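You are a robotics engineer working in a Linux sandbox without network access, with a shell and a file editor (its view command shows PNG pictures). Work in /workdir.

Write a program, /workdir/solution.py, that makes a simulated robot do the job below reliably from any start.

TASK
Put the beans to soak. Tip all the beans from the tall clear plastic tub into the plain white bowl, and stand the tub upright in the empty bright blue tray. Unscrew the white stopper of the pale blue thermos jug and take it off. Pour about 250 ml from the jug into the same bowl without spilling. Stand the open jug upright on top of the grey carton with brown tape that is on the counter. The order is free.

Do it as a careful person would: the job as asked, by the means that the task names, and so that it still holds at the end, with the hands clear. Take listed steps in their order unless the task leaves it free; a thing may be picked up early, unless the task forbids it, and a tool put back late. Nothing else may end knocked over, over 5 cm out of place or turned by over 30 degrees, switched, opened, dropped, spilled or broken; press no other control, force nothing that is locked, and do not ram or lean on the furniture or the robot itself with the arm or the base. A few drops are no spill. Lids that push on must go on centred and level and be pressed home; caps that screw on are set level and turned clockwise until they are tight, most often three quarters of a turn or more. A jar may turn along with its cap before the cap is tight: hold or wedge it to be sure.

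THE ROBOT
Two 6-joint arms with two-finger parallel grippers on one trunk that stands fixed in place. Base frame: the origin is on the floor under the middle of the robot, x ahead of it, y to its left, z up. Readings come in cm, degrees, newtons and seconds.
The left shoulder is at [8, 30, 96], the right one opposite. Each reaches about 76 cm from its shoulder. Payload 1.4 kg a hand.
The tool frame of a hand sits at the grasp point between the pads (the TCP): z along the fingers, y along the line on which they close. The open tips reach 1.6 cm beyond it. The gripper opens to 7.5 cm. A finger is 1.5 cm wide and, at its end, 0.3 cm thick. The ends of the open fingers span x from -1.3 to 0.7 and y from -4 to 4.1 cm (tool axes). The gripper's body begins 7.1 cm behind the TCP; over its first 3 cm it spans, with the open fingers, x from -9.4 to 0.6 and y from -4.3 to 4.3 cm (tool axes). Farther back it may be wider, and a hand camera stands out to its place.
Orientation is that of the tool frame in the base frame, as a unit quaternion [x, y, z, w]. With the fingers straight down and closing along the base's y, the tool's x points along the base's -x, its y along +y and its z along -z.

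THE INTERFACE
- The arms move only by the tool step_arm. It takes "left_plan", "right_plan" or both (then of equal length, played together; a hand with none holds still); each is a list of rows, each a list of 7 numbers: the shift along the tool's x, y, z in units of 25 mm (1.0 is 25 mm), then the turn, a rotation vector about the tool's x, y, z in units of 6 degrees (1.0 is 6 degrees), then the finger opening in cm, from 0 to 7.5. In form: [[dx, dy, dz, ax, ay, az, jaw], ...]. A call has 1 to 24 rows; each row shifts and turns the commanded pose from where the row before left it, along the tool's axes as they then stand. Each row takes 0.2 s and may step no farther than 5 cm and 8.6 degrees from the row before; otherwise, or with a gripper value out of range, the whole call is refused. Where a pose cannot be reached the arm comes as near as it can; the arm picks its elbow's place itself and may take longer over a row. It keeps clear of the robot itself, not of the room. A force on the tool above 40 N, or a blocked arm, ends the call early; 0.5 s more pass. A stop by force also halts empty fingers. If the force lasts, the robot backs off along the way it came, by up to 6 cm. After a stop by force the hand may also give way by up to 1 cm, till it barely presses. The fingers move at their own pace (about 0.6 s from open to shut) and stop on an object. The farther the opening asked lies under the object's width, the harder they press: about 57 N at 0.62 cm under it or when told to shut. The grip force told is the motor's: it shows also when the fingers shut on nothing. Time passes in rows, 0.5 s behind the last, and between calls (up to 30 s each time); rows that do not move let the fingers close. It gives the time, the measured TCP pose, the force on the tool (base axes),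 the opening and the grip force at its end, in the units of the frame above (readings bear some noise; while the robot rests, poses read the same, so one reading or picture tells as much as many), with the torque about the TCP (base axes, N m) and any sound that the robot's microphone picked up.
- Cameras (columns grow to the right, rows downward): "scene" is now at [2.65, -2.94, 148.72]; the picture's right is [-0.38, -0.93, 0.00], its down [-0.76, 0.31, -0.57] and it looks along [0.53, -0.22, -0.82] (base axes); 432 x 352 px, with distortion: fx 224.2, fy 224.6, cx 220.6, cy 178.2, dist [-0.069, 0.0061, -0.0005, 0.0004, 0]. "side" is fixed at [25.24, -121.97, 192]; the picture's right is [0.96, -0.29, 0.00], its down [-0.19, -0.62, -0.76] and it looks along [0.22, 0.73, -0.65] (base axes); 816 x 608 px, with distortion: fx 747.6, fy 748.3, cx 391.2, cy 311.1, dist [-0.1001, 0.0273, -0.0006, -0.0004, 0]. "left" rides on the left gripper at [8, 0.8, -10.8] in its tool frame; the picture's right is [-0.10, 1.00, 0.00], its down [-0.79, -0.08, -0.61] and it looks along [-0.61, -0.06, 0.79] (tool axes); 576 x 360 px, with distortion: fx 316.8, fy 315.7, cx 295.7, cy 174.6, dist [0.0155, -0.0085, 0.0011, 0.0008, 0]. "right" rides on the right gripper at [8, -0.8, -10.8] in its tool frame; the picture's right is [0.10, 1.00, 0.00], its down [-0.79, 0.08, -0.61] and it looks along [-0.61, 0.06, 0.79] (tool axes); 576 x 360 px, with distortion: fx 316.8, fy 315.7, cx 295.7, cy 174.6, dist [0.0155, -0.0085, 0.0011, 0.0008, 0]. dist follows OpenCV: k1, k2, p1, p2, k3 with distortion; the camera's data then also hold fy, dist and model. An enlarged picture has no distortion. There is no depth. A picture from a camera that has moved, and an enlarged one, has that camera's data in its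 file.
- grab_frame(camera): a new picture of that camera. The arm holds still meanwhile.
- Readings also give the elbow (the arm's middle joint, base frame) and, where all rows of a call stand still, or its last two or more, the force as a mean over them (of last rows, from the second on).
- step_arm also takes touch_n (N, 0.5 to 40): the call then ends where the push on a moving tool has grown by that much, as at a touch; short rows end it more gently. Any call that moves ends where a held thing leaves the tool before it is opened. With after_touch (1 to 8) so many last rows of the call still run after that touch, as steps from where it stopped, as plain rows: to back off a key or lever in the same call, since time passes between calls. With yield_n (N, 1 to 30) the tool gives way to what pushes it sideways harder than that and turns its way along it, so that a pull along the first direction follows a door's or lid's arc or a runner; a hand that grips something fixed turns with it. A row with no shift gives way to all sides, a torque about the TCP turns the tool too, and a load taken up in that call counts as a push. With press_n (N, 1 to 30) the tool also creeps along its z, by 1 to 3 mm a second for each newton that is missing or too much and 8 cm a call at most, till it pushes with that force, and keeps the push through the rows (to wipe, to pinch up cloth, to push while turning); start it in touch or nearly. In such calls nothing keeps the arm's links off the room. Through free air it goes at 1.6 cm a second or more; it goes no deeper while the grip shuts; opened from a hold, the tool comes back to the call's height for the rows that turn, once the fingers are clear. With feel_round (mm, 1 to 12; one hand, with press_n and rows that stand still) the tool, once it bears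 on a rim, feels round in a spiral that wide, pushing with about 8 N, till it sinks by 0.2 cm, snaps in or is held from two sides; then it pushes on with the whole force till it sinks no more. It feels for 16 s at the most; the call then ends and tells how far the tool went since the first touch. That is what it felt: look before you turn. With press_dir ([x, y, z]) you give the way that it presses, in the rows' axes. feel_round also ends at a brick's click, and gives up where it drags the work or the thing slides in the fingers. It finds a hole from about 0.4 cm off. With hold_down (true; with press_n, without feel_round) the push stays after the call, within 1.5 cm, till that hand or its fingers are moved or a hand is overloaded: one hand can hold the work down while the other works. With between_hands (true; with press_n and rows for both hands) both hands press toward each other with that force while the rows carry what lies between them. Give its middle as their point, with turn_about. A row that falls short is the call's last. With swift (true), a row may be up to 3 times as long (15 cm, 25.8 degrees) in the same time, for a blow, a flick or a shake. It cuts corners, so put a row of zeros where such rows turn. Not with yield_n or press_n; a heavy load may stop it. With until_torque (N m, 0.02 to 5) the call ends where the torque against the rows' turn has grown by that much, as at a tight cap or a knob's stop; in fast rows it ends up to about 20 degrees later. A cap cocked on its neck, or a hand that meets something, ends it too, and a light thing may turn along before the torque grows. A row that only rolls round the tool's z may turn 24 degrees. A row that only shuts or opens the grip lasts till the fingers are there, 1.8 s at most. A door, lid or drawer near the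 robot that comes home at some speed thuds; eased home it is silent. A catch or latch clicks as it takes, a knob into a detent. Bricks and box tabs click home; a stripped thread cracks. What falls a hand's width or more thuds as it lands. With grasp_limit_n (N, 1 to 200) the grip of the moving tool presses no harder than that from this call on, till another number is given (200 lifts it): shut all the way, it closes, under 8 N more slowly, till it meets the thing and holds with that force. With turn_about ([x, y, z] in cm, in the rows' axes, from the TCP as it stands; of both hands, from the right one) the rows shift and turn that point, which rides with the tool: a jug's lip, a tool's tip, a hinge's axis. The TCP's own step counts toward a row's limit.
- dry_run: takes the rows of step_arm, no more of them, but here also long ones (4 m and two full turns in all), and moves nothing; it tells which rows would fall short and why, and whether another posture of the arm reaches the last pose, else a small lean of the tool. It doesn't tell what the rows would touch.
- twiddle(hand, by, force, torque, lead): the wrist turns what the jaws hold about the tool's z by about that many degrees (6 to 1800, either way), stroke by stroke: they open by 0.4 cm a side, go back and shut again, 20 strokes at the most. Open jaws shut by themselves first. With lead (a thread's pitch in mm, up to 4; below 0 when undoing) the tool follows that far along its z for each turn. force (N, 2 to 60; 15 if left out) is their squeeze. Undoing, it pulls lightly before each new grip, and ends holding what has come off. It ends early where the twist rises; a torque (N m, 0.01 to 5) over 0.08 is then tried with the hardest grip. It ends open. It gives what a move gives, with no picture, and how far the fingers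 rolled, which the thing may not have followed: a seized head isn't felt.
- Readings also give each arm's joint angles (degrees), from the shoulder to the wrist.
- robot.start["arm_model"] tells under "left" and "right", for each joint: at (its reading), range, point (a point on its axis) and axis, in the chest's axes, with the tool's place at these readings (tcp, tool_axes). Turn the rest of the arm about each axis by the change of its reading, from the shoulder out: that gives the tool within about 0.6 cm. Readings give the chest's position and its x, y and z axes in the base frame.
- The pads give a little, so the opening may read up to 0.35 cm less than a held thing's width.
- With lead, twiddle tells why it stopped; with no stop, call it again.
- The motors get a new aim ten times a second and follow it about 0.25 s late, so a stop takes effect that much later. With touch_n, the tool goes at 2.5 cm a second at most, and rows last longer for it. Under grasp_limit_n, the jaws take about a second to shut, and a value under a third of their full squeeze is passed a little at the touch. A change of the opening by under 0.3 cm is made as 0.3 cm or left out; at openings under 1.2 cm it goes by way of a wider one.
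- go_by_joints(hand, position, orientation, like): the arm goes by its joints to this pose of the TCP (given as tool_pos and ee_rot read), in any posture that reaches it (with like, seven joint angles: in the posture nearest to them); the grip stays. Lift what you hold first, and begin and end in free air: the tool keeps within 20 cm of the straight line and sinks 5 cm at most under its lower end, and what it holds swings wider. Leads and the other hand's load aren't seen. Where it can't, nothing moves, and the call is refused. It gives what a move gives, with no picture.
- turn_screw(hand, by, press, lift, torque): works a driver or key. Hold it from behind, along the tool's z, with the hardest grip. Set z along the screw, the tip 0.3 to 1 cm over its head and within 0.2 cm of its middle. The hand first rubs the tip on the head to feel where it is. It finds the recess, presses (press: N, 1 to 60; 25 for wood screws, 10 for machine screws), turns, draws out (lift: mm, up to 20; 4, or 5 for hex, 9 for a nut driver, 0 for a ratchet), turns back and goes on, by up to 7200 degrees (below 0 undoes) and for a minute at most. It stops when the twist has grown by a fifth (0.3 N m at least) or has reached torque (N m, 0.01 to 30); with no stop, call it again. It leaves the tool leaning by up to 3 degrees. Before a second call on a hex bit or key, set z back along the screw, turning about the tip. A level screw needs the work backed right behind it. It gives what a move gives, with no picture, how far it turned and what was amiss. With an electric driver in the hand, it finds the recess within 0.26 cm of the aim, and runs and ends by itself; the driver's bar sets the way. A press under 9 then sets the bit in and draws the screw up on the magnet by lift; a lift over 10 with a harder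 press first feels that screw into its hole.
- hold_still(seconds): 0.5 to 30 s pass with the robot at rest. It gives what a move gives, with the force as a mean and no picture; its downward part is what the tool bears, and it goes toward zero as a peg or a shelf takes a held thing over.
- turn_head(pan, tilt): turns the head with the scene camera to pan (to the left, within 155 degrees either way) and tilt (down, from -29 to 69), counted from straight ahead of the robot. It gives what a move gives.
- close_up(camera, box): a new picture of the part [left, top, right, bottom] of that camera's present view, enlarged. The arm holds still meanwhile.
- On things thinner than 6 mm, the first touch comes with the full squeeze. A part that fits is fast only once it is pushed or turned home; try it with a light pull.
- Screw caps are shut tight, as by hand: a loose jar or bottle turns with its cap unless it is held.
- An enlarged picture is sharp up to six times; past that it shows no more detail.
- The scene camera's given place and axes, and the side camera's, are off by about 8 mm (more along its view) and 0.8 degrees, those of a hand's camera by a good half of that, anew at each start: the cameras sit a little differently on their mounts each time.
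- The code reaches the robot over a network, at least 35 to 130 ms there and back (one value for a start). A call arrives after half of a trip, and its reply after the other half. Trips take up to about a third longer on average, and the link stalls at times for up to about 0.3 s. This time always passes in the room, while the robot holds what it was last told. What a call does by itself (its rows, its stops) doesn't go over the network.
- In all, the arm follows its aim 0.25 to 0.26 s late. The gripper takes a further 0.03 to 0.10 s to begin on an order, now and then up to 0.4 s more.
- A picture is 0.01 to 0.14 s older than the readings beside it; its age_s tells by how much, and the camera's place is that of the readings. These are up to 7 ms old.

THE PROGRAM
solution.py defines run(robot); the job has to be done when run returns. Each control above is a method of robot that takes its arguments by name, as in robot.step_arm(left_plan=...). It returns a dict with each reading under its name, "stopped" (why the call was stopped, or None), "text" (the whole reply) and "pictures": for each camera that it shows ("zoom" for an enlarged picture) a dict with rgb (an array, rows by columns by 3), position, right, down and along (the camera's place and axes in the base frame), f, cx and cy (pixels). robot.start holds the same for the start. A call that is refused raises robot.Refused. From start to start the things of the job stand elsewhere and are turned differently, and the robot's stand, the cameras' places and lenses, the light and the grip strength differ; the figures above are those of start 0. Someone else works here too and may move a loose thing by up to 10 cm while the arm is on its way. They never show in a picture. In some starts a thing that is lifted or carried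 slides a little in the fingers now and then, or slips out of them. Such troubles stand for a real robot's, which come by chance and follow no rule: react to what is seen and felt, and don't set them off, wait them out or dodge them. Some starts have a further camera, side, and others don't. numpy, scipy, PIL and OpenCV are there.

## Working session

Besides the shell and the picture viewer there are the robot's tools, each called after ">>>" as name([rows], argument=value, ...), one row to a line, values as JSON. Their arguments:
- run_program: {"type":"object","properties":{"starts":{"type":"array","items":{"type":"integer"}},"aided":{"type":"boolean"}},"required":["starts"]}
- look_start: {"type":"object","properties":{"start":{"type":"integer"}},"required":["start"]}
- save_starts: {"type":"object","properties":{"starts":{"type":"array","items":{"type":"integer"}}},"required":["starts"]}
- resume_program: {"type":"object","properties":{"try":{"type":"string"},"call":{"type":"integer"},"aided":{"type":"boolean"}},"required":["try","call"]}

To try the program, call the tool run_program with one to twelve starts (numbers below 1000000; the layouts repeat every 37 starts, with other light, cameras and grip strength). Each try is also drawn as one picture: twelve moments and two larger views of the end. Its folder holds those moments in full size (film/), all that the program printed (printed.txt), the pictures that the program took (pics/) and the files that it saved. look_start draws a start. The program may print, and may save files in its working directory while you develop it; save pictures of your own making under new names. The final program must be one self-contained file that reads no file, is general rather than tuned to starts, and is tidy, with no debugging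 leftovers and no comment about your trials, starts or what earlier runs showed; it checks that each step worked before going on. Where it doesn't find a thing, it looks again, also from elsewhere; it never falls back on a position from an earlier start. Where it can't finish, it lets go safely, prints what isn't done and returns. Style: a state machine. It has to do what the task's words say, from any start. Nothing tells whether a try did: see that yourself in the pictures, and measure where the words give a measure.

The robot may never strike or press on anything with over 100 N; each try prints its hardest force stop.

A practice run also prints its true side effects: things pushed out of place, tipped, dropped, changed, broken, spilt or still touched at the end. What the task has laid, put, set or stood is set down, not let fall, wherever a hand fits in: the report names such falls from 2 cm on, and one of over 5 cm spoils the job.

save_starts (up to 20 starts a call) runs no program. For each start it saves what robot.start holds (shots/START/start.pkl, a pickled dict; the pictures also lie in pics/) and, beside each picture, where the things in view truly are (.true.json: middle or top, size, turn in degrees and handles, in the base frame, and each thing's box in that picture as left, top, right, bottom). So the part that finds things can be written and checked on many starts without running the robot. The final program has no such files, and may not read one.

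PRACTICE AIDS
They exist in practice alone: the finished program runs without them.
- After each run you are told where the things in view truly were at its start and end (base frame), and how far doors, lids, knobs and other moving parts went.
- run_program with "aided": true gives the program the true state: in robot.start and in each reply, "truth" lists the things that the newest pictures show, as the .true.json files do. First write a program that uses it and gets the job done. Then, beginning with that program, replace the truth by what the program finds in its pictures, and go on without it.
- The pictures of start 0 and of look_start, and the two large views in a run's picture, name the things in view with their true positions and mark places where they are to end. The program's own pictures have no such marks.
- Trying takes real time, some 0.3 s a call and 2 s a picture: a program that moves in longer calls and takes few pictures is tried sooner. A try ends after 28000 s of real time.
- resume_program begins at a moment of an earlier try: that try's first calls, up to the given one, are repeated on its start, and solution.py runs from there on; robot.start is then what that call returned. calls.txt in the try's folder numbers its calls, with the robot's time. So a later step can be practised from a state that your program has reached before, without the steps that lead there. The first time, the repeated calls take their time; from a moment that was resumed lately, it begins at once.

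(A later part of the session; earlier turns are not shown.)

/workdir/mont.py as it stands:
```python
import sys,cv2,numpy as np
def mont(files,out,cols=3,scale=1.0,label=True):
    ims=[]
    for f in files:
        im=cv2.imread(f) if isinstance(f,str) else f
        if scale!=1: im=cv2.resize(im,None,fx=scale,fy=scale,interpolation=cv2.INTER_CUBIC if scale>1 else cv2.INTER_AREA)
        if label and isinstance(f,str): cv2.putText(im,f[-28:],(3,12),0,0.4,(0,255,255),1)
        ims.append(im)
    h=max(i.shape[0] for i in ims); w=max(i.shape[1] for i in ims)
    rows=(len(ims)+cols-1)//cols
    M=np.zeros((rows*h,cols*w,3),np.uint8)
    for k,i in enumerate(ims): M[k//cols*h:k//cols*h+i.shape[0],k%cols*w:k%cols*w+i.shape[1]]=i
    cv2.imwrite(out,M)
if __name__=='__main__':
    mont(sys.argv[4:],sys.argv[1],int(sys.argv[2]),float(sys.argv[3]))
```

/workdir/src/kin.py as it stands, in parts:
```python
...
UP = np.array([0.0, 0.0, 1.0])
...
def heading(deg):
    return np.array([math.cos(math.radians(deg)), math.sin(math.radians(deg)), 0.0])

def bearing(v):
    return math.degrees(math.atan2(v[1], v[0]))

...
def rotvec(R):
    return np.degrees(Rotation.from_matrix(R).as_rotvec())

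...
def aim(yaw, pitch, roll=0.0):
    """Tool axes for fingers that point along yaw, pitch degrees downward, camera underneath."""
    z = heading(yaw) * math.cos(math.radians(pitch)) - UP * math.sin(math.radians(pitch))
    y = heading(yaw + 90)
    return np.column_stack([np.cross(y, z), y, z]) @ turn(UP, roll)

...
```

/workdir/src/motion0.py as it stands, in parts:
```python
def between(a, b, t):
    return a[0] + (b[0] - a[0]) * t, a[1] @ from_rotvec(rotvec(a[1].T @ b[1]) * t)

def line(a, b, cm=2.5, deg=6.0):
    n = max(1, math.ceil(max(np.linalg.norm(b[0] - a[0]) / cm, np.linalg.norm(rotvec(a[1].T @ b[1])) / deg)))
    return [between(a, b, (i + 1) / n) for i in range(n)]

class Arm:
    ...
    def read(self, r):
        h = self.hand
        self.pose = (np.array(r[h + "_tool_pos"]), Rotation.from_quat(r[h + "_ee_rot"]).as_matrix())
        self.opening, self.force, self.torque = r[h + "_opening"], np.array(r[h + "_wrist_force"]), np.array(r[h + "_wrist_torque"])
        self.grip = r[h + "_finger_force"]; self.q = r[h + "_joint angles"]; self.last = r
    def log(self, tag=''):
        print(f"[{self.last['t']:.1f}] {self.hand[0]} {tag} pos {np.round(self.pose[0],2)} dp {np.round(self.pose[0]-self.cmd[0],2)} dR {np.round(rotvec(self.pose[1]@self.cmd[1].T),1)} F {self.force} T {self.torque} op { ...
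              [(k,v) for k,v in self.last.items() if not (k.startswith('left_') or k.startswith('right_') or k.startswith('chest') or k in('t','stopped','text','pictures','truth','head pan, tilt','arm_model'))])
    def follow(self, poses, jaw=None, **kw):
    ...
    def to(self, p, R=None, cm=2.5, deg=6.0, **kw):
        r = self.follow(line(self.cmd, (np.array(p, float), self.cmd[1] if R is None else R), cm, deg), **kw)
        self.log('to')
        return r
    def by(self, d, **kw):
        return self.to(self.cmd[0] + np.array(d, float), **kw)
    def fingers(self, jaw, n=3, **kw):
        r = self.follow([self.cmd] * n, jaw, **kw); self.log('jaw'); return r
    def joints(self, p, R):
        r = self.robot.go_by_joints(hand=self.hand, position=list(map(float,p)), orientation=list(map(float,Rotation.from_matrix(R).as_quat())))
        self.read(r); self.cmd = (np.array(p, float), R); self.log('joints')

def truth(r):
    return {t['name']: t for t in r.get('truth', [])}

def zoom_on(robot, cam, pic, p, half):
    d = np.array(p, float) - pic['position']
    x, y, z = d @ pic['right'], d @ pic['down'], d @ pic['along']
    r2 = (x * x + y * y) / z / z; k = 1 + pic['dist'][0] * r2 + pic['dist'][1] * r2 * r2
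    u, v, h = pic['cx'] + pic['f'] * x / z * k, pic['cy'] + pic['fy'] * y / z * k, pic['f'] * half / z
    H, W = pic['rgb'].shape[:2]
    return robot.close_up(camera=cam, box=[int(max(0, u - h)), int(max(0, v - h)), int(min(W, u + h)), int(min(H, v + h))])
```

```bash
cd /workdir; cut -c1-170 runs/004_start0/printed.txt | head -28; P=runs/004_start0/pics; ls $P | grep png | tr '\n' ' '; python3 mont.py pics/m1.png 3 1 $(ls $P/*zoom.png | sed -n 2,7p)
```

```text
[1.6] l to pos [ 39.29  30.35 100.63] dp [-0.25 -0.02 -0.23] dR [0.  0.1 0. ] F [-6.3 -1.  -3.7] T [ 0.01 -0.04  0.02] op 7.5 g 0.0 q [-0.3 24.7 68.3 87.2 90.5 -0.3] stop
[3.2] r to pos [ 24.06 -60.02 100.44] dp [-0.26  0.32 -0.19] dR [ 0.5  0.2 -0.1] F [-2.4  4.1 -3.5] T [-0.07 -0.04 -0.03] op 7.5 g 0.1 q [-53.1  24.2  69.7  86.5  90.3 -5
[4.5] l jaw pos [ 39.31  30.34 100.65] dp [-0.23 -0.03 -0.21] dR [0.  0.1 0. ] F [-4.2  0.3 -2.4] T [-0.03 -0.06 -0.04] op 7.5 g 0.0 q [-0.3 24.7 68.3 87.2 90.5 -0.3] sto
[5.7] l jaw pos [ 39.31  30.34 100.65] dp [-0.23 -0.03 -0.21] dR [0. 0. 0.] F [-3.3  0.1 -2.4] T [ 0.01 -0.04 -0.03] op 7.5 g 0.0 q [-0.3 24.7 68.3 87.2 90.5 -0.3] stop N
[6.9] l jaw pos [ 39.32  30.34 100.65] dp [-0.22 -0.03 -0.21] dR [0. 0. 0.] F [-4.4 -1.  -2. ] T [ 0.02 -0.02 -0.02] op 7.5 g 0.1 q [-0.3 24.7 68.3 87.2 90.5 -0.3] stop N
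[9.7] l to pos [ 40.1   34.99 110.08] dp [ 0.1  -0.01  0.08] dR [-0.   0.3  0. ] F [ 2.9 -0.2  4.1] T [-0.02  0.07  0.09] op 7.5 g 0.0 q [-12.7 -23.2 113.7  30.4  79.1  -
[11.5] l to pos [ 40.18  35.   105.49] dp [0.18 0.   0.49] dR [ 0.3 -0.2  0.3] F [0.3 0.  3.1] T [0.03 0.09 0.01] op 7.5 g 0.0 q [-15.6 -35.1 156.8 -31.8  74.7  -0.3] sto
[12.7] l jaw pos [ 40.18  35.01 105.48] dp [0.18 0.01 0.48] dR [ 0.3 -0.1  0.2] F [ 0.4 -1.2  1.6] T [0.03 0.06 0.02] op 7.5 g 0.1 q [-15.6 -35.1 156.8 -31.8  74.7  -0.3]
[13.9] l jaw pos [ 40.18  35.   105.46] dp [0.18 0.   0.46] dR [ 0.3 -0.1  0.3] F [ 0.2 -0.8  2.4] T [0.05 0.04 0.08] op 7.5 g 0.1 q [-15.6 -35.1 156.8 -31.8  74.7  -0.3]
[15.0] l to pos [ 44.65  35.08 104.47] dp [-0.35  0.08 -0.53] dR [0.2 0.6 0. ] F [-4.7  0.2 -1.5] T [-0.01  0.09 -0.06] op 7.5 g 0.0 q [-12.9 -20.3 151.4 -40.3  77.1  -0.
[16.0] l to pos [ 40.17  34.86 105.48] dp [ 0.17 -0.14  0.48] dR [ 0.5 -0.8  0.3] F [ 5.4 -1.1  1.3] T [ 0.05 -0.08  0.1 ] op 7.5 g 0.1 q [-15.1 -35.1 157.6 -33.4  75.2  
[17.0] l to pos [ 40.09  34.92 109.63] dp [ 0.09 -0.08 -0.37] dR [0.2 0.3 0.4] F [-0.7 -2.2 -4.3] T [ 0.09 -0.13  0.04] op 7.5 g 0.1 q [-15.4 -38.2 147.8 -19.2  74.9  -0.
[18.2] l to pos [ 40.19  34.96 105.38] dp [ 0.19 -0.04  0.38] dR [0.3 0.  0.2] F [3.7 1.5 1.6] T [ 0.06 -0.02  0.01] op 7.5 g 0.1 q [-15.5 -35.  156.9 -31.9  74.7  -0.3] 
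[19.0] l to pos [ 40.14  34.99 105.05] dp [ 0.14 -0.01  0.35] dR [ 0.4 -0.2  0.2] F [-0.1 -0.5  2.3] T [0.04 0.05 0.04] op 7.5 g 0.3 q [-15.6 -34.8 157.7 -33.   74.7  -0.
[19.8] l to pos [ 40.05  34.99 104.76] dp [ 0.05 -0.01  0.36] dR [ 0.3 -0.2  0.2] F [ 0.5 -0.7  2.4] T [0.02 0.08 0.03] op 7.5 g 0.1 q [-15.6 -34.7 158.4 -33.9  74.7  -0.
[20.6] l to pos [ 40.05  34.99 104.76] dp [ 0.05 -0.01  0.06] dR [ 0.3 -0.2  0.3] F [ 0.  -1.7  0.6] T [0.06 0.03 0.03] op 7.5 g 0.0 q [-15.6 -34.7 158.4 -33.8  74.7  -0.
[21.5] l to pos [ 39.98  34.96 104.58] dp [-0.02 -0.04 -0.42] dR [0.2 0.3 0.3] F [-0.4 -1.2 -4.1] T [ 0.04 -0.06  0.01] op 7.5 g 0.0 q [-15.6 -34.9 158.4 -33.   74.7  -0.
[22.3] l to pos [ 39.91  34.93 104.83] dp [-0.09 -0.07 -0.47] dR [0.2 0.3 0.2] F [ 1.6 -0.8 -2.9] T [ 0.05 -0.08  0.04] op 7.5 g 0.0 q [-15.6 -35.4 158.  -32.1  74.7  -0.
[25.0] r to pos [ 32.06 -40.15 111.97] dp [ 0.06 -0.15 -0.03] dR [0.1 0.1 0. ] F [-1.5 -1.1  0.4] T [-0.02 -0.01  0.09] op 7.5 g 0.0 q [-32.2 -24.  101.5  57.4  65.9 -22.
[29.0] r to pos [ 30.2  -25.45 102.58] dp [ 0.2  -0.45  0.58] dR [ 1.1  1.9 -1.9] F [-1.7  2.2  4.1] T [ 0.09  0.15 -0.05] op 7.5 g 0.0 q [-22.3 -68.4 174.7 -14.8  24.6 -
[32.2] r to pos [ 30.87 -20.75 125.44] dp [ 0.87 -0.75  0.44] dR [ 0.7  1.3 -1.9] F [ 0.6  0.9 -0.4] T [-0.09 -0.02 -0.02] op 7.5 g 0.1 q [-13.8 -23.5  87.5  55.9  20.4 -
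[35.6] r to pos [ 29.48   9.31 125.08] dp [ 1.48 -0.69  1.08] dR [ 1.1  0.8 -1.4] F [-4.2 -5.3 -7.6] T [ 0.08 -0.08  0.06] op 7.5 g 0.1 q [45.7 23.7 31.3 68.7 61.1 43.3] 
[39.8] r to pos [ 30.33 -30.69 124.12] dp [ 0.33 -0.69  0.12] dR [ 1.3  2.2 -1.6] F [1.3 1.4 1.9] T [ 0.    0.05 -0.09] op 7.5 g 0.1 q [-19.9 -19.3  69.5  78.3  57.4 -21.
[41.6] l to pos [ 41.93  28.21 117.77] dp [-0.07  0.21 -0.23] dR [-0.  -0.2  0.1] F [-3.1  0.  -4.5] T [ 0.01 -0.06  0.04] op 7.5 g 0.0 q [ -3.1 -33.9 128.1  -4.4  77.   
[45.5] l to pos [ 44.96  20.37 121.69] dp [-0.04  0.37 -0.31] dR [0.2 0.7 0.7] F [-3.2  1.3 -2.9] T [0.01 0.03 0.04] op 7.5 g 0.0 q [ -2.7 -19.3 121.2 -24.4  48.8   8.6] 
[46.9] l jaw pos [ 44.95  20.37 121.69] dp [-0.05  0.37 -0.31] dR [0.2 0.8 0.8] F [-3.3  0.7 -0.8] T [0.04 0.04 0.02] op 7.5 g 0.0 q [ -2.7 -19.3 121.2 -24.4  48.7   8.6]
[48.9] l jaw pos [ 44.95  20.27 121.76] dp [-0.05  0.27 -0.24] dR [0.3 0.5 0.2] F [-1.9 -0.1 -1.4] T [ 0.    0.06 -0.01] op 1.95 g 0.0 q [ -2.7 -19.1 120.9 -24.5  48.3   
[50.8] l jaw pos [ 44.92  20.25 121.77] dp [-0.08  0.25 -0.23] dR [0.1 0.7 0.1] F [-3.6  0.2 -1.2] T [-0.01  0.03  0.05] op 0.0 g 43.4 q [ -2.8 -19.1 120.9 -24.5  48.2   
000_left.png 000_right.png 000_scene.png 000_side.png 023_zoom.png 027_right.png 031_right.png 032_side.png 037_scene.png 040_zoom.png 041_left.png 044_zoom.png 045_left.png 047_zoom.png 048_left.png 052_zoom.png 054_zoom.png 057_zoom.png 061_zoom.png 064_zoom.png 066_zoom.png 
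```

View /workdir/pics/m1.png

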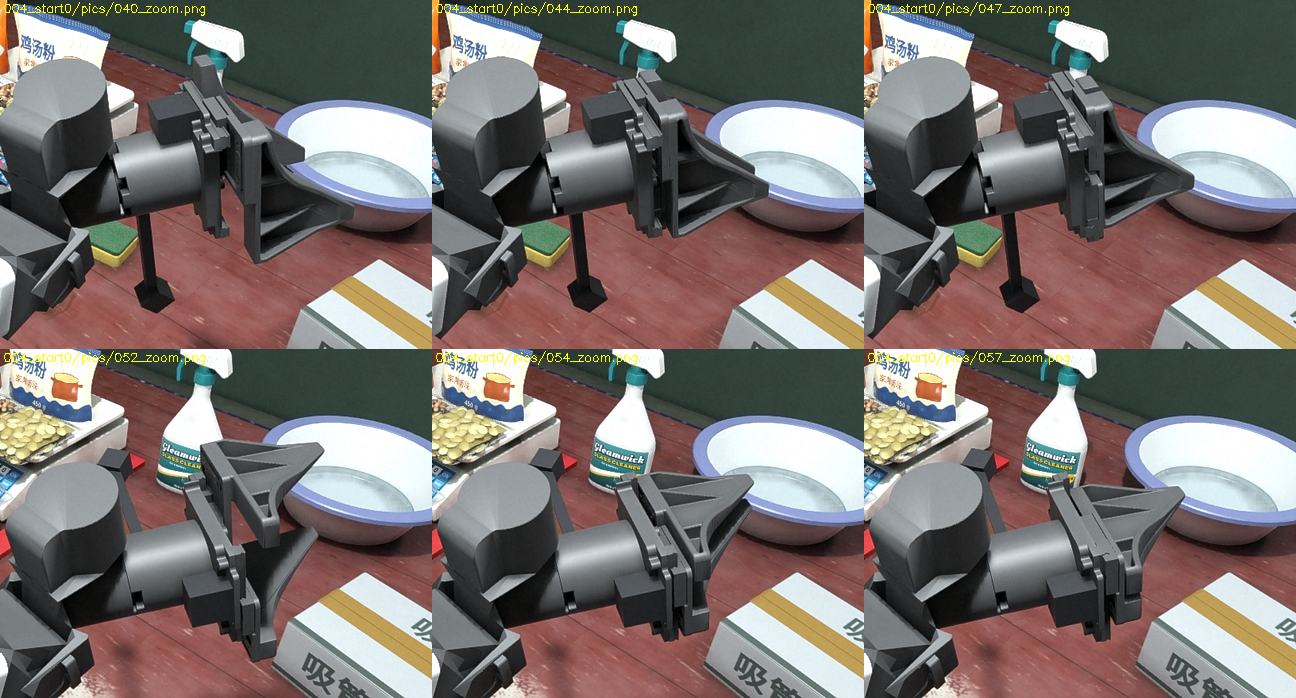

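```bash
cd /workdir; P=runs/004_start0/pics; python3 mont.py pics/m1.png 2 1 $P/023_zoom.png $P/027_right.png $P/031_right.png $P/045_left.png
```

```text
(no output)
```

View /workdir/pics/m1.png

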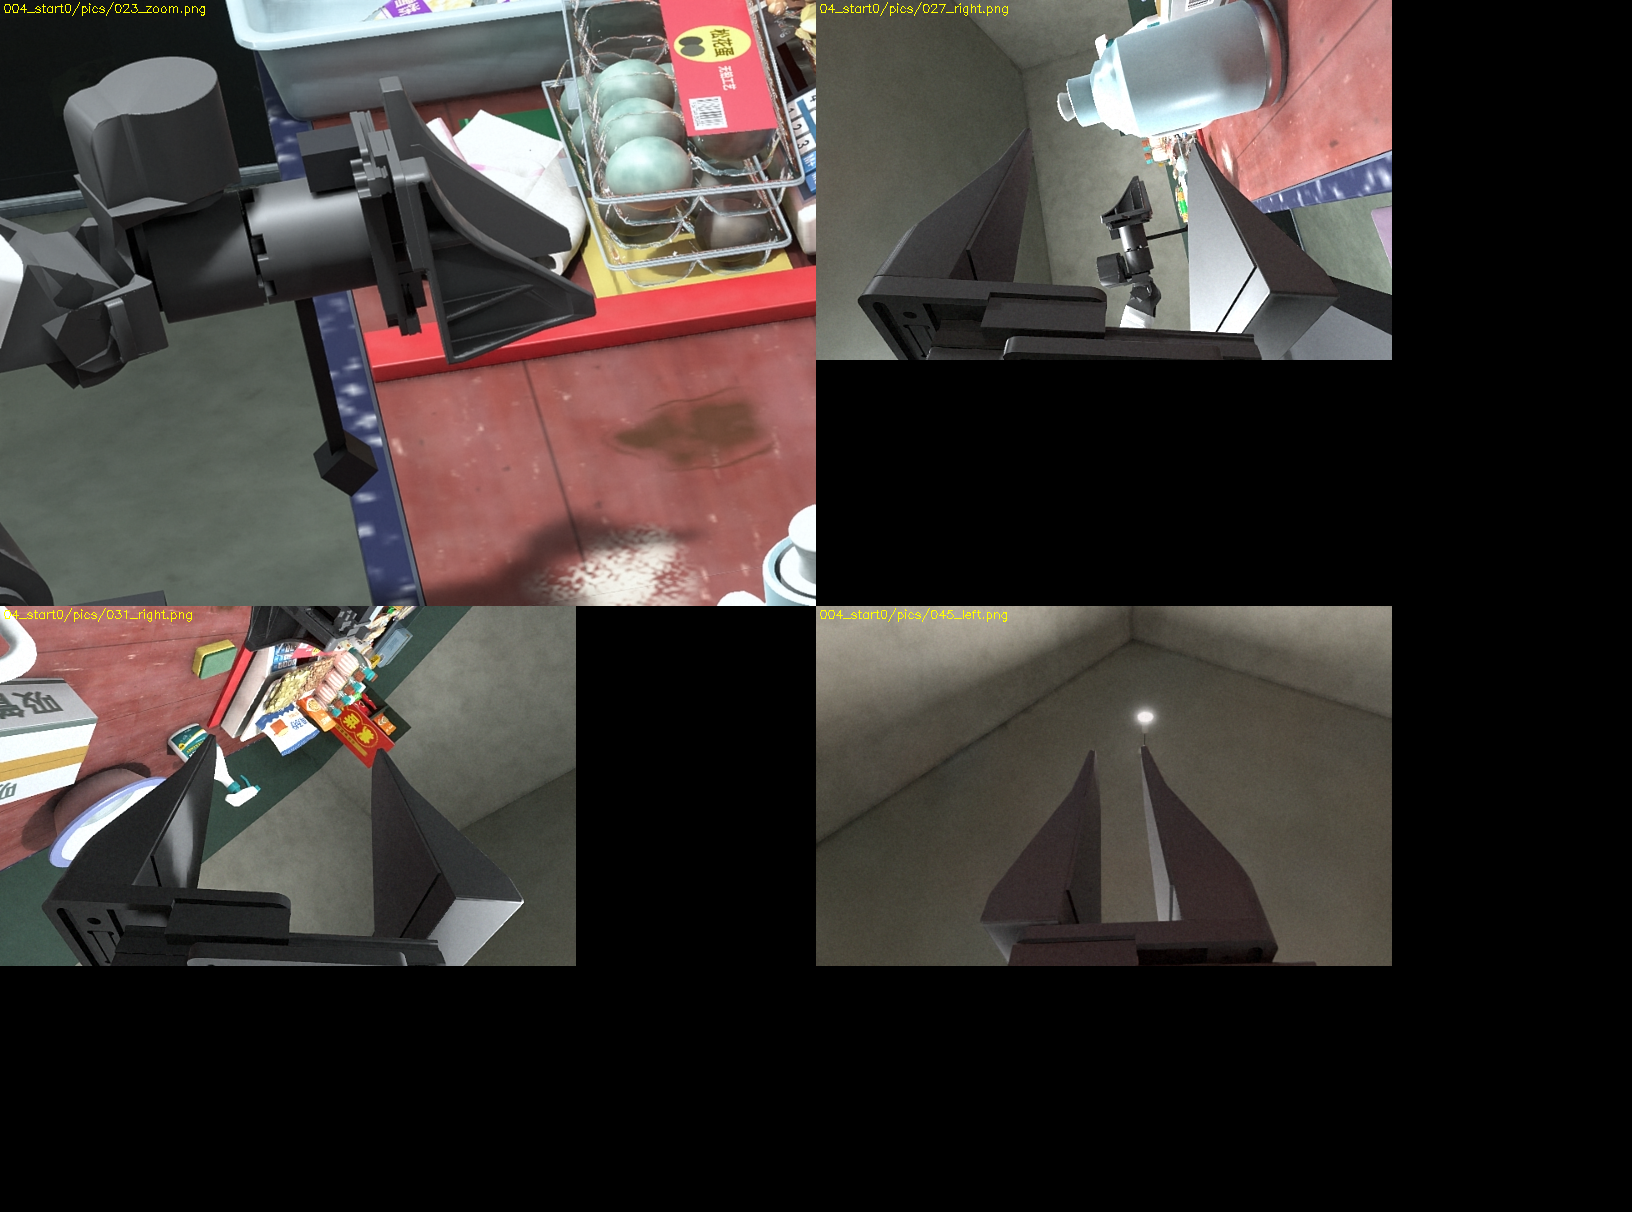

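```bash
cd /workdir; cat > dev.py <<'E'
import sys,json,cv2,numpy as np,glob,pickle
sys.path.insert(0,'/workdir/src')
from kin import *
def load(f):
    d=json.load(open(f.replace('.png','.json')))
    d={k:(np.array(v) if isinstance(v,list) else v) for k,v in d.items()}
    d['rgb']=cv2.imread(f)[:,:,::-1].copy()
    return d
def proj(c,P):
    d=np.asarray(P,float)-c['position']
    z=d@c['along']; x=d@c['right']/z; y=d@c['down']/z
    if 'dist' in c:
        k1,k2,p1,p2,k3=c['dist']; r2=x*x+y*y; k=1+k1*r2+k2*r2*r2+k3*r2**3
        x,y=x*k+2*p1*x*y+p2*(r2+2*x*x),y*k+p1*(r2+2*y*y)+2*p2*x*y
    return np.stack([c['cx']+c['f']*x,c['cy']+c.get('fy',c['f'])*y],-1)
def plane(c,o,a,b,ra,rb,s=30,grid=True):
    A,B=np.meshgrid(np.arange(ra[0],ra[1],1/s),np.arange(rb[1],rb[0],-1/s))
    uv=proj(c,np.asarray(o,float)+A[...,None]*a+B[...,None]*b).astype(np.float32)
    im=cv2.remap(c['rgb'][:,:,::-1],uv[...,0],uv[...,1],cv2.INTER_CUBIC).copy()
    if grid:
        g=im.copy()
        for x in range(int(ra[0]),int(ra[1])+1):
            cv2.line(g,(int((x-ra[0])*s),0),(int((x-ra[0])*s),im.shape[0]),(0,255,0) if x%5==0 else (0,120,0),1)
            if x%2==0: cv2.putText(im,str(x),(int((x-ra[0])*s),12),0,.4,(0,255,255),1); cv2.putText(g,str(x),(int((x-ra[0])*s),12),0,.4,(0,255,255),1)
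        for y in range(int(rb[0]),int(rb[1])+1):
            cv2.line(g,(0,int((rb[1]-y)*s)),(im.shape[1],int((rb[1]-y)*s)),(0,255,0) if y%5==0 else (0,120,0),1)
            if y%2==0: cv2.putText(im,str(y),(0,int((rb[1]-y)*s)),0,.4,(0,255,255),1); cv2.putText(g,str(y),(0,int((rb[1]-y)*s)),0,.4,(0,255,255),1)
        im=cv2.addWeighted(im,.6,g,.4,0)
    return im
def facing(c,o):
    d=np.asarray(o,float)-c['position']; return heading(bearing(d)-90)
from mont import mont
E
python3 - <<'E'
from dev import *
P='runs/003_start0/pics/'
c=load(P+'004_zoom.png'); o=[46.3,.2,85]
a=plane(c,o,facing(c,o),UP,(-9,9),(-5,30))
c=load(P+'001_zoom.png')
b=plane(c,o,heading(108+180),UP,(-14,8),(-5,30))
c=load(P+'002_zoom.png'); o=[39.2,-58.2,85]
d=plane(c,o,facing(c,o),UP,(-6,6),(-5,17),45)
mont([a,b,d],'pics/m1.png',3)
E
```

```text
(no output)
```

View /workdir/pics/m1.png

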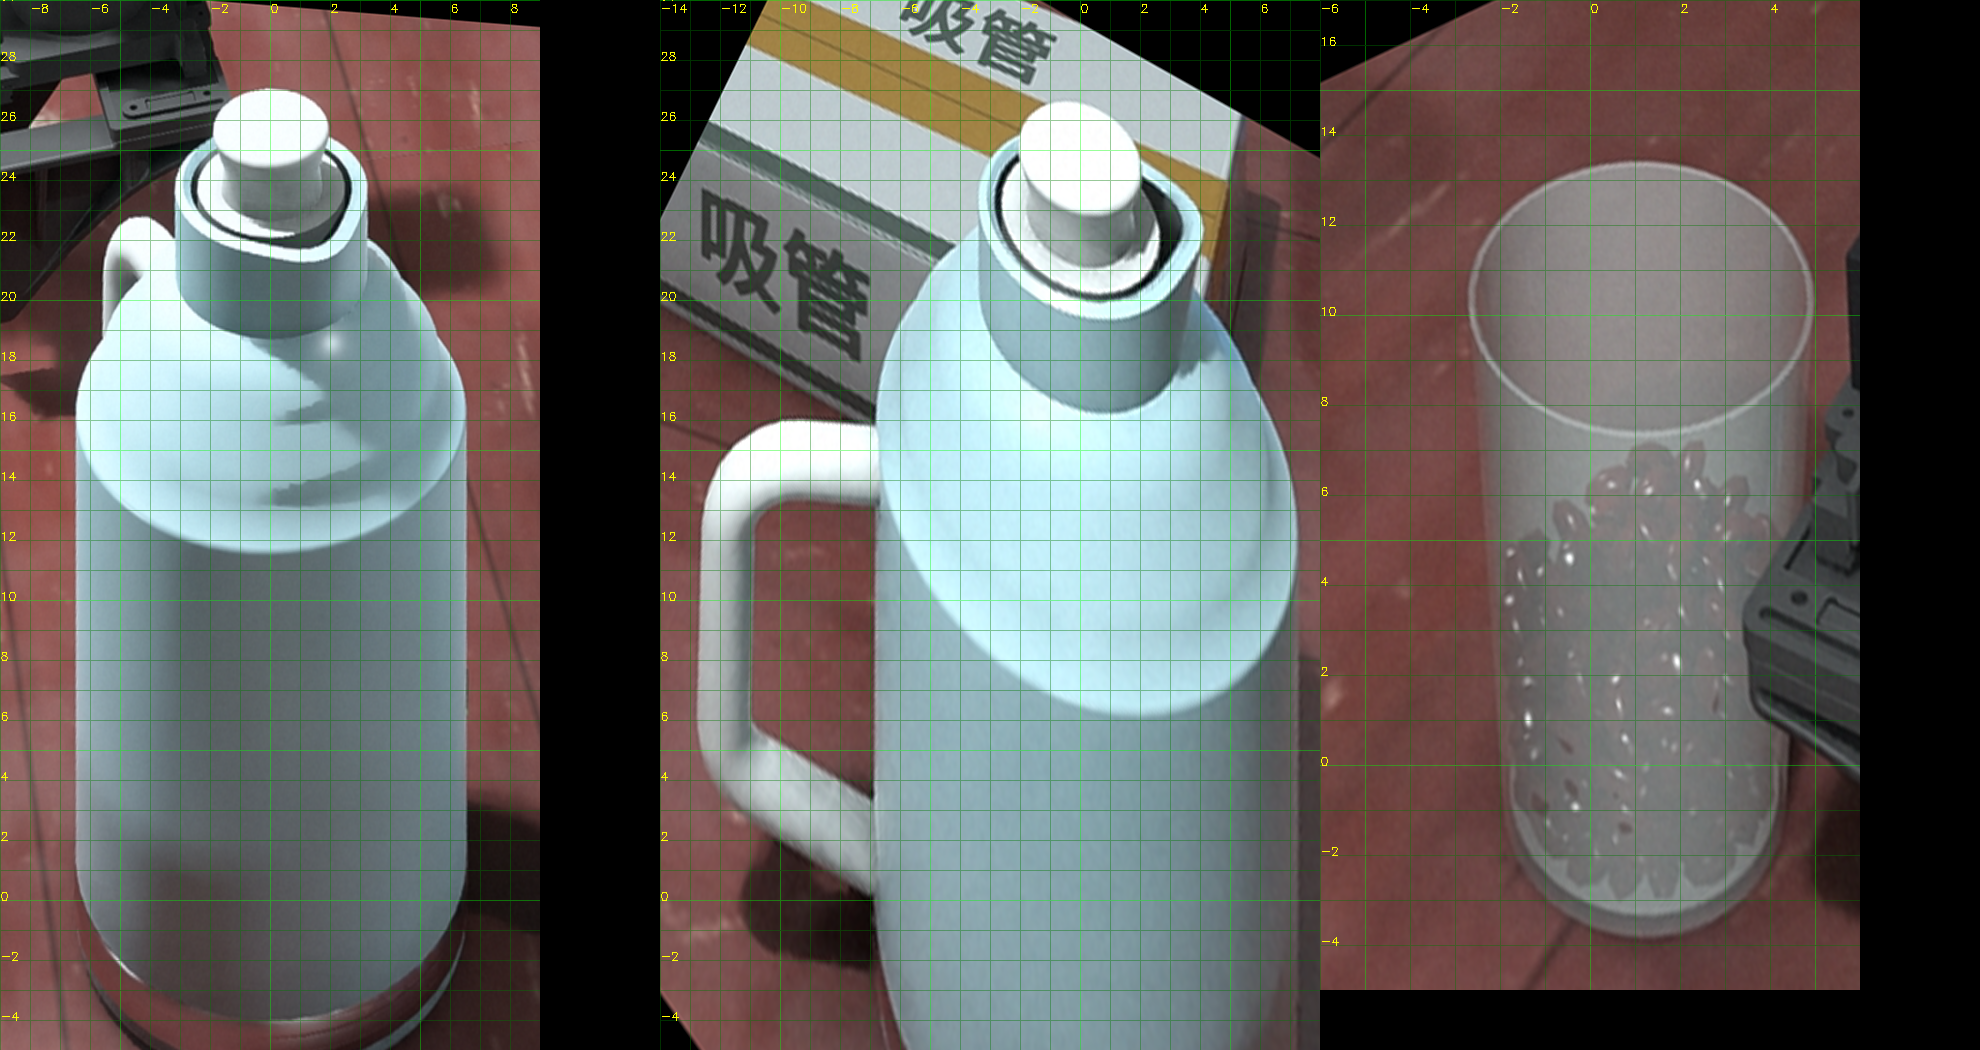

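```bash
cd /workdir; python3 - <<'E'
from dev import *
P='runs/004_start0/pics/'
c=load(P+'023_zoom.png'); p=np.array([39.91,34.93,104.83]); R=aim(0,0)
a=plane(c,p-R[:,1]*3.75,R[:,2],-R[:,0],(-12,4),(-4,12),40)
b=plane(c,p,R[:,2],-R[:,0],(-26,4),(-13,16),26)
c=load(P+'057_zoom.png'); p=np.array([44.98,19.97,122.19]); R=aim(-40,-10,90)
d=plane(c,p+R[:,0]*0,R[:,2],R[:,1],(-12,4),(-8,8),40)
mont([a,b],'pics/m1.png',2)
E
```

```text
(no output)
```

View /workdir/pics/m1.png

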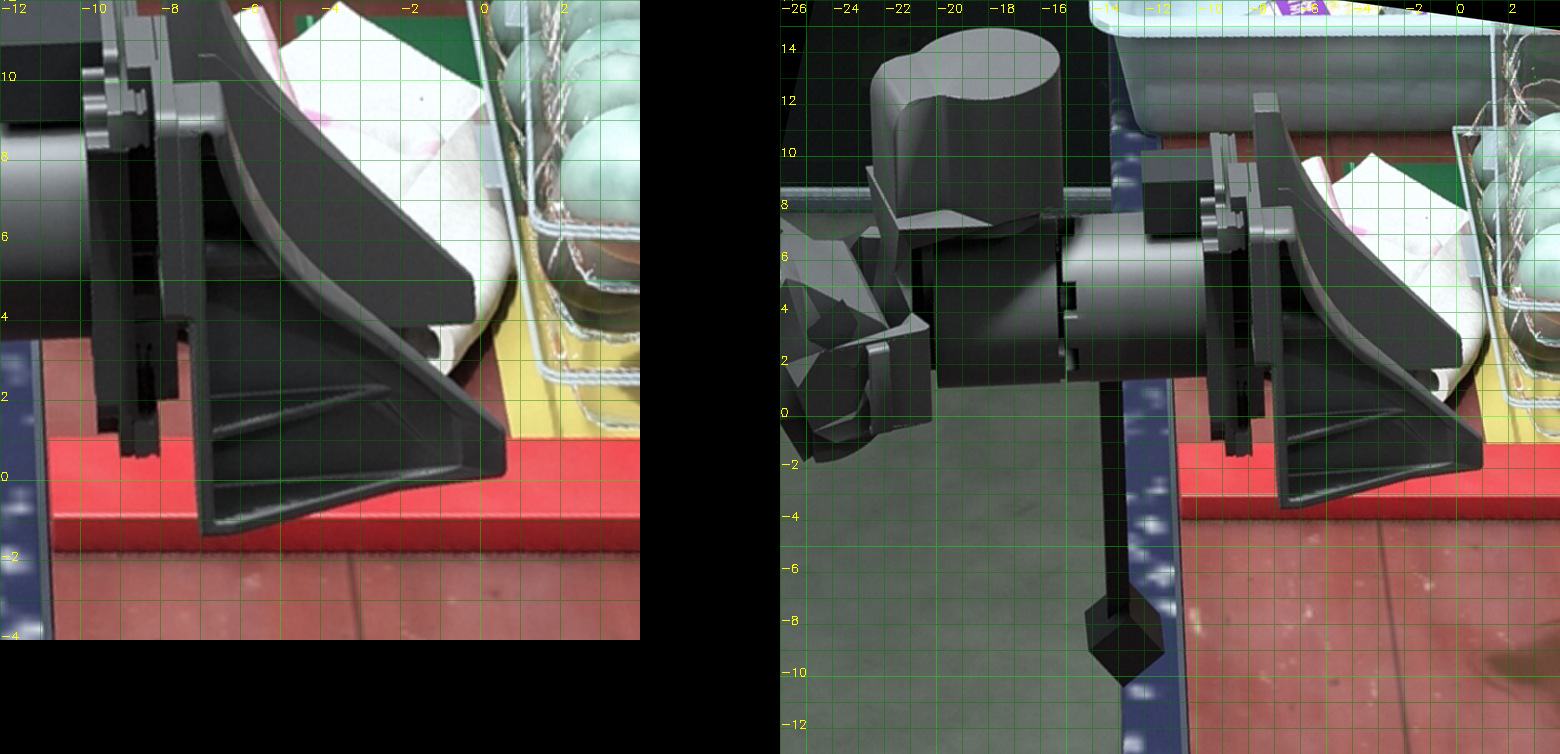

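```bash
cd /workdir; python3 - <<'E'
import re
s=open('src/motion0.py').read()
s=s.replace("def between(","LOG=open('log.txt','w',buffering=1)\ndef say(*a):\n    print(*a,file=LOG)\n\ndef between(",1)
s=s.replace('''        print(f"[{self.last['t']''','''        say(f"[{self.last['t']''')
s=s.replace("k.startswith('left_') or","'joints allow' in k or k.startswith('left_') or")
s=s.replace("    def by(self","""    def settle(self, goal, n=2):
        for i in range(n):
            dp = goal[0] - self.pose[0]; dR = goal[1] @ self.pose[1].T
            if np.linalg.norm(dp) < .15 and np.linalg.norm(rotvec(dR)) < .7: break
            self.follow(line(self.cmd, (self.cmd[0] + dp, dR @ self.cmd[1])))
        say('   settle err', np.round(self.pose[0]-goal[0],2), np.round(rotvec(self.pose[1]@goal[1].T),1))
    def by(self""")
open('src/motion0.py','w').write(s)
E
cat > e3.py <<'E'
def tj(robot,tag):
    r=robot.grab_frame(camera='side'); T=truth(r)
    for n in ('thermos jug','thermos stopper'): say('  ',tag,{k:v for k,v in T.get(n,{}).items() if k not in ('name',)})
    return r['pictures']['side']
def run(robot):
    L,R=Arm(robot,'left'),Arm(robot,'right')
    T=truth(robot.start); side=robot.start['pictures']['side']
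    c=np.array(T['thermos stopper']['centre']); c[2]=85; hy=T['thermos jug']['yaw']
    L.by([0,0,12]); R.by([0,0,12])
    Rg=aim(hy-90,10); bar=c+heading(hy)*11.65+UP*11.5
    g=bar+Rg[:,2]*1.3
    L.to([36,22,108],aim(0,20),jaw=4.5)
    L.to(g-heading(hy-90)*6+UP*5,Rg)
    L.to(g-heading(hy-90)*6,Rg); L.settle((g-heading(hy-90)*6,Rg))
    robot.grab_frame(camera='left')
    L.by(heading(hy-90)*6,cm=1); L.settle((g,Rg))
    robot.grab_frame(camera='left'); zoom_on(robot,'scene',robot.start['pictures']['scene'],bar,12)
    L.fingers(0,5)
    tj(robot,'gripped')
    zoom_on(robot,'scene',robot.start['pictures']['scene'],bar,12)
    L.by([0,0,3],cm=.5); tj(robot,'lift3')
    L.by([0,0,3],cm=.5); tj(robot,'lift6')
    L.read(robot.hold_still(seconds=2)); L.log(); say(L.last['left_mean force'])
    zoom_on(robot,'side',side,c+UP*18,18); zoom_on(robot,'scene',robot.start['pictures']['scene'],bar+UP*5,12);robot.grab_frame(camera='left')
    L.by([0,0,-3],cm=.5); tj(robot,'down3')
    L.by([0,0,-3],cm=.5); tj(robot,'down6')
    # stopper
    k=c+UP*25.5
    def kp(yaw,back=0,up=0):
        Rk=aim(yaw,20); return (k+Rk[:,2]*(0.2-back)+UP*up,Rk)
    R.to([32,-40,115],aim(0,30))
    R.to(*kp(20,7,2)); R.settle(kp(20,7,2)); robot.grab_frame(camera='right')
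    R.to(*kp(20),cm=1); R.settle(kp(20)); robot.grab_frame(camera='right')
    zoom_on(robot,'scene',robot.start['pictures']['scene'],k,8)
    for s in range(5):
        R.fingers(0,5)
        if s==0: zoom_on(robot,'scene',robot.start['pictures']['scene'],k,8)
        for a,b in ((20,40),(40,70),(70,100)):
            R.follow([kp(y) for y in np.arange(a+5,b+1,5)]); R.log('turn'); L.read(R.last); L.log()
            if s==0 or b==100: tj(robot,f'stroke {s} {b}')
        R.fingers(6,3)
        R.follow([kp(y) for y in np.arange(95,19,-5)]); R.log('back')
    zoom_on(robot,'scene',robot.start['pictures']['scene'],k,8)
E
cat src/kin.py src/motion0.py e3.py > solution.py
```

```text
(no output)
```

>>> run_program(starts=[0], aided=true)

```text
start 0: the program ran to its end; ended at 104 s after 76 calls; force stops 0; side effects: thermos/cap is still touched; thermos is still touched; picture: runs/005_start0/film.png
truly, at the start (base frame, cm): bean tub middle [39.2, -58.2, 90.5], turned 23.0 degrees; noodle bowl middle [48.4, -33.1, 89.2], turned -16.0 degrees; blue tray top [86.9, -23.8, 85.3], turned 86.0 degrees; thermos jug middle [45.4, 3.0, 97.1], turned 108.0 degrees; spare straw carton middle [67.1, 8.0, 89.5], turned -101.0 degrees; bag drawer middle [50.7, 54.0, 70.5], slid to 0.0 (shut 0.0, open 33.0); sponge middle [62.0, 53.0, 86.6]; tool drawer middle [50.6, -53.8, 70.4], slid to 0.0 (shut 0.0, open 33.0); stock drawer middle [50.6, 2.7, 70.4], slid to 0.0 (shut 0.0, open 33.0); thermos stopper middle [46.3, 0.2, 109.3], turned 108.0 degrees; kettle switch middle [61.6, -60.2, 88.8], turned to 0.0 degrees (shut 0.0, open 14.0)
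truly, at the end (base frame, cm): bean tub middle [39.2, -58.2, 90.5], turned 23.0 degrees; noodle bowl middle [48.4, -33.1, 89.2], turned -16.0 degrees; blue tray top [86.9, -23.8, 85.3], turned 86.0 degrees; thermos jug middle [45.6, 4.1, 97.2], turned 109.0 degrees; spare straw carton middle [67.1, 8.0, 89.5], turned -101.0 degrees; thermos stopper middle [46.7, 1.7, 109.9], turned 136.0 degrees; stock drawer middle [50.6, 2.7, 70.4], slid to 0.0 (shut 0.0, open 33.0)
truly, parts that move: bag drawer slides from 0 (shut) to 330 (open) mm: 0 at the start, 0 to 0 on the way, 0 at the end; tool drawer slides from 0 (shut) to 330 (open) mm: 0 at the start, 0 to 0 on the way, 0 at the end; stock drawer slides from 0 (shut) to 330 (open) mm: 0 at the start, 0 to 0 on the way, 0 at the end; kettle switch turns from 0 (shut) to 14 (open) degrees: 0 at the start, 0 to 0 on the way, 0 at the end
```

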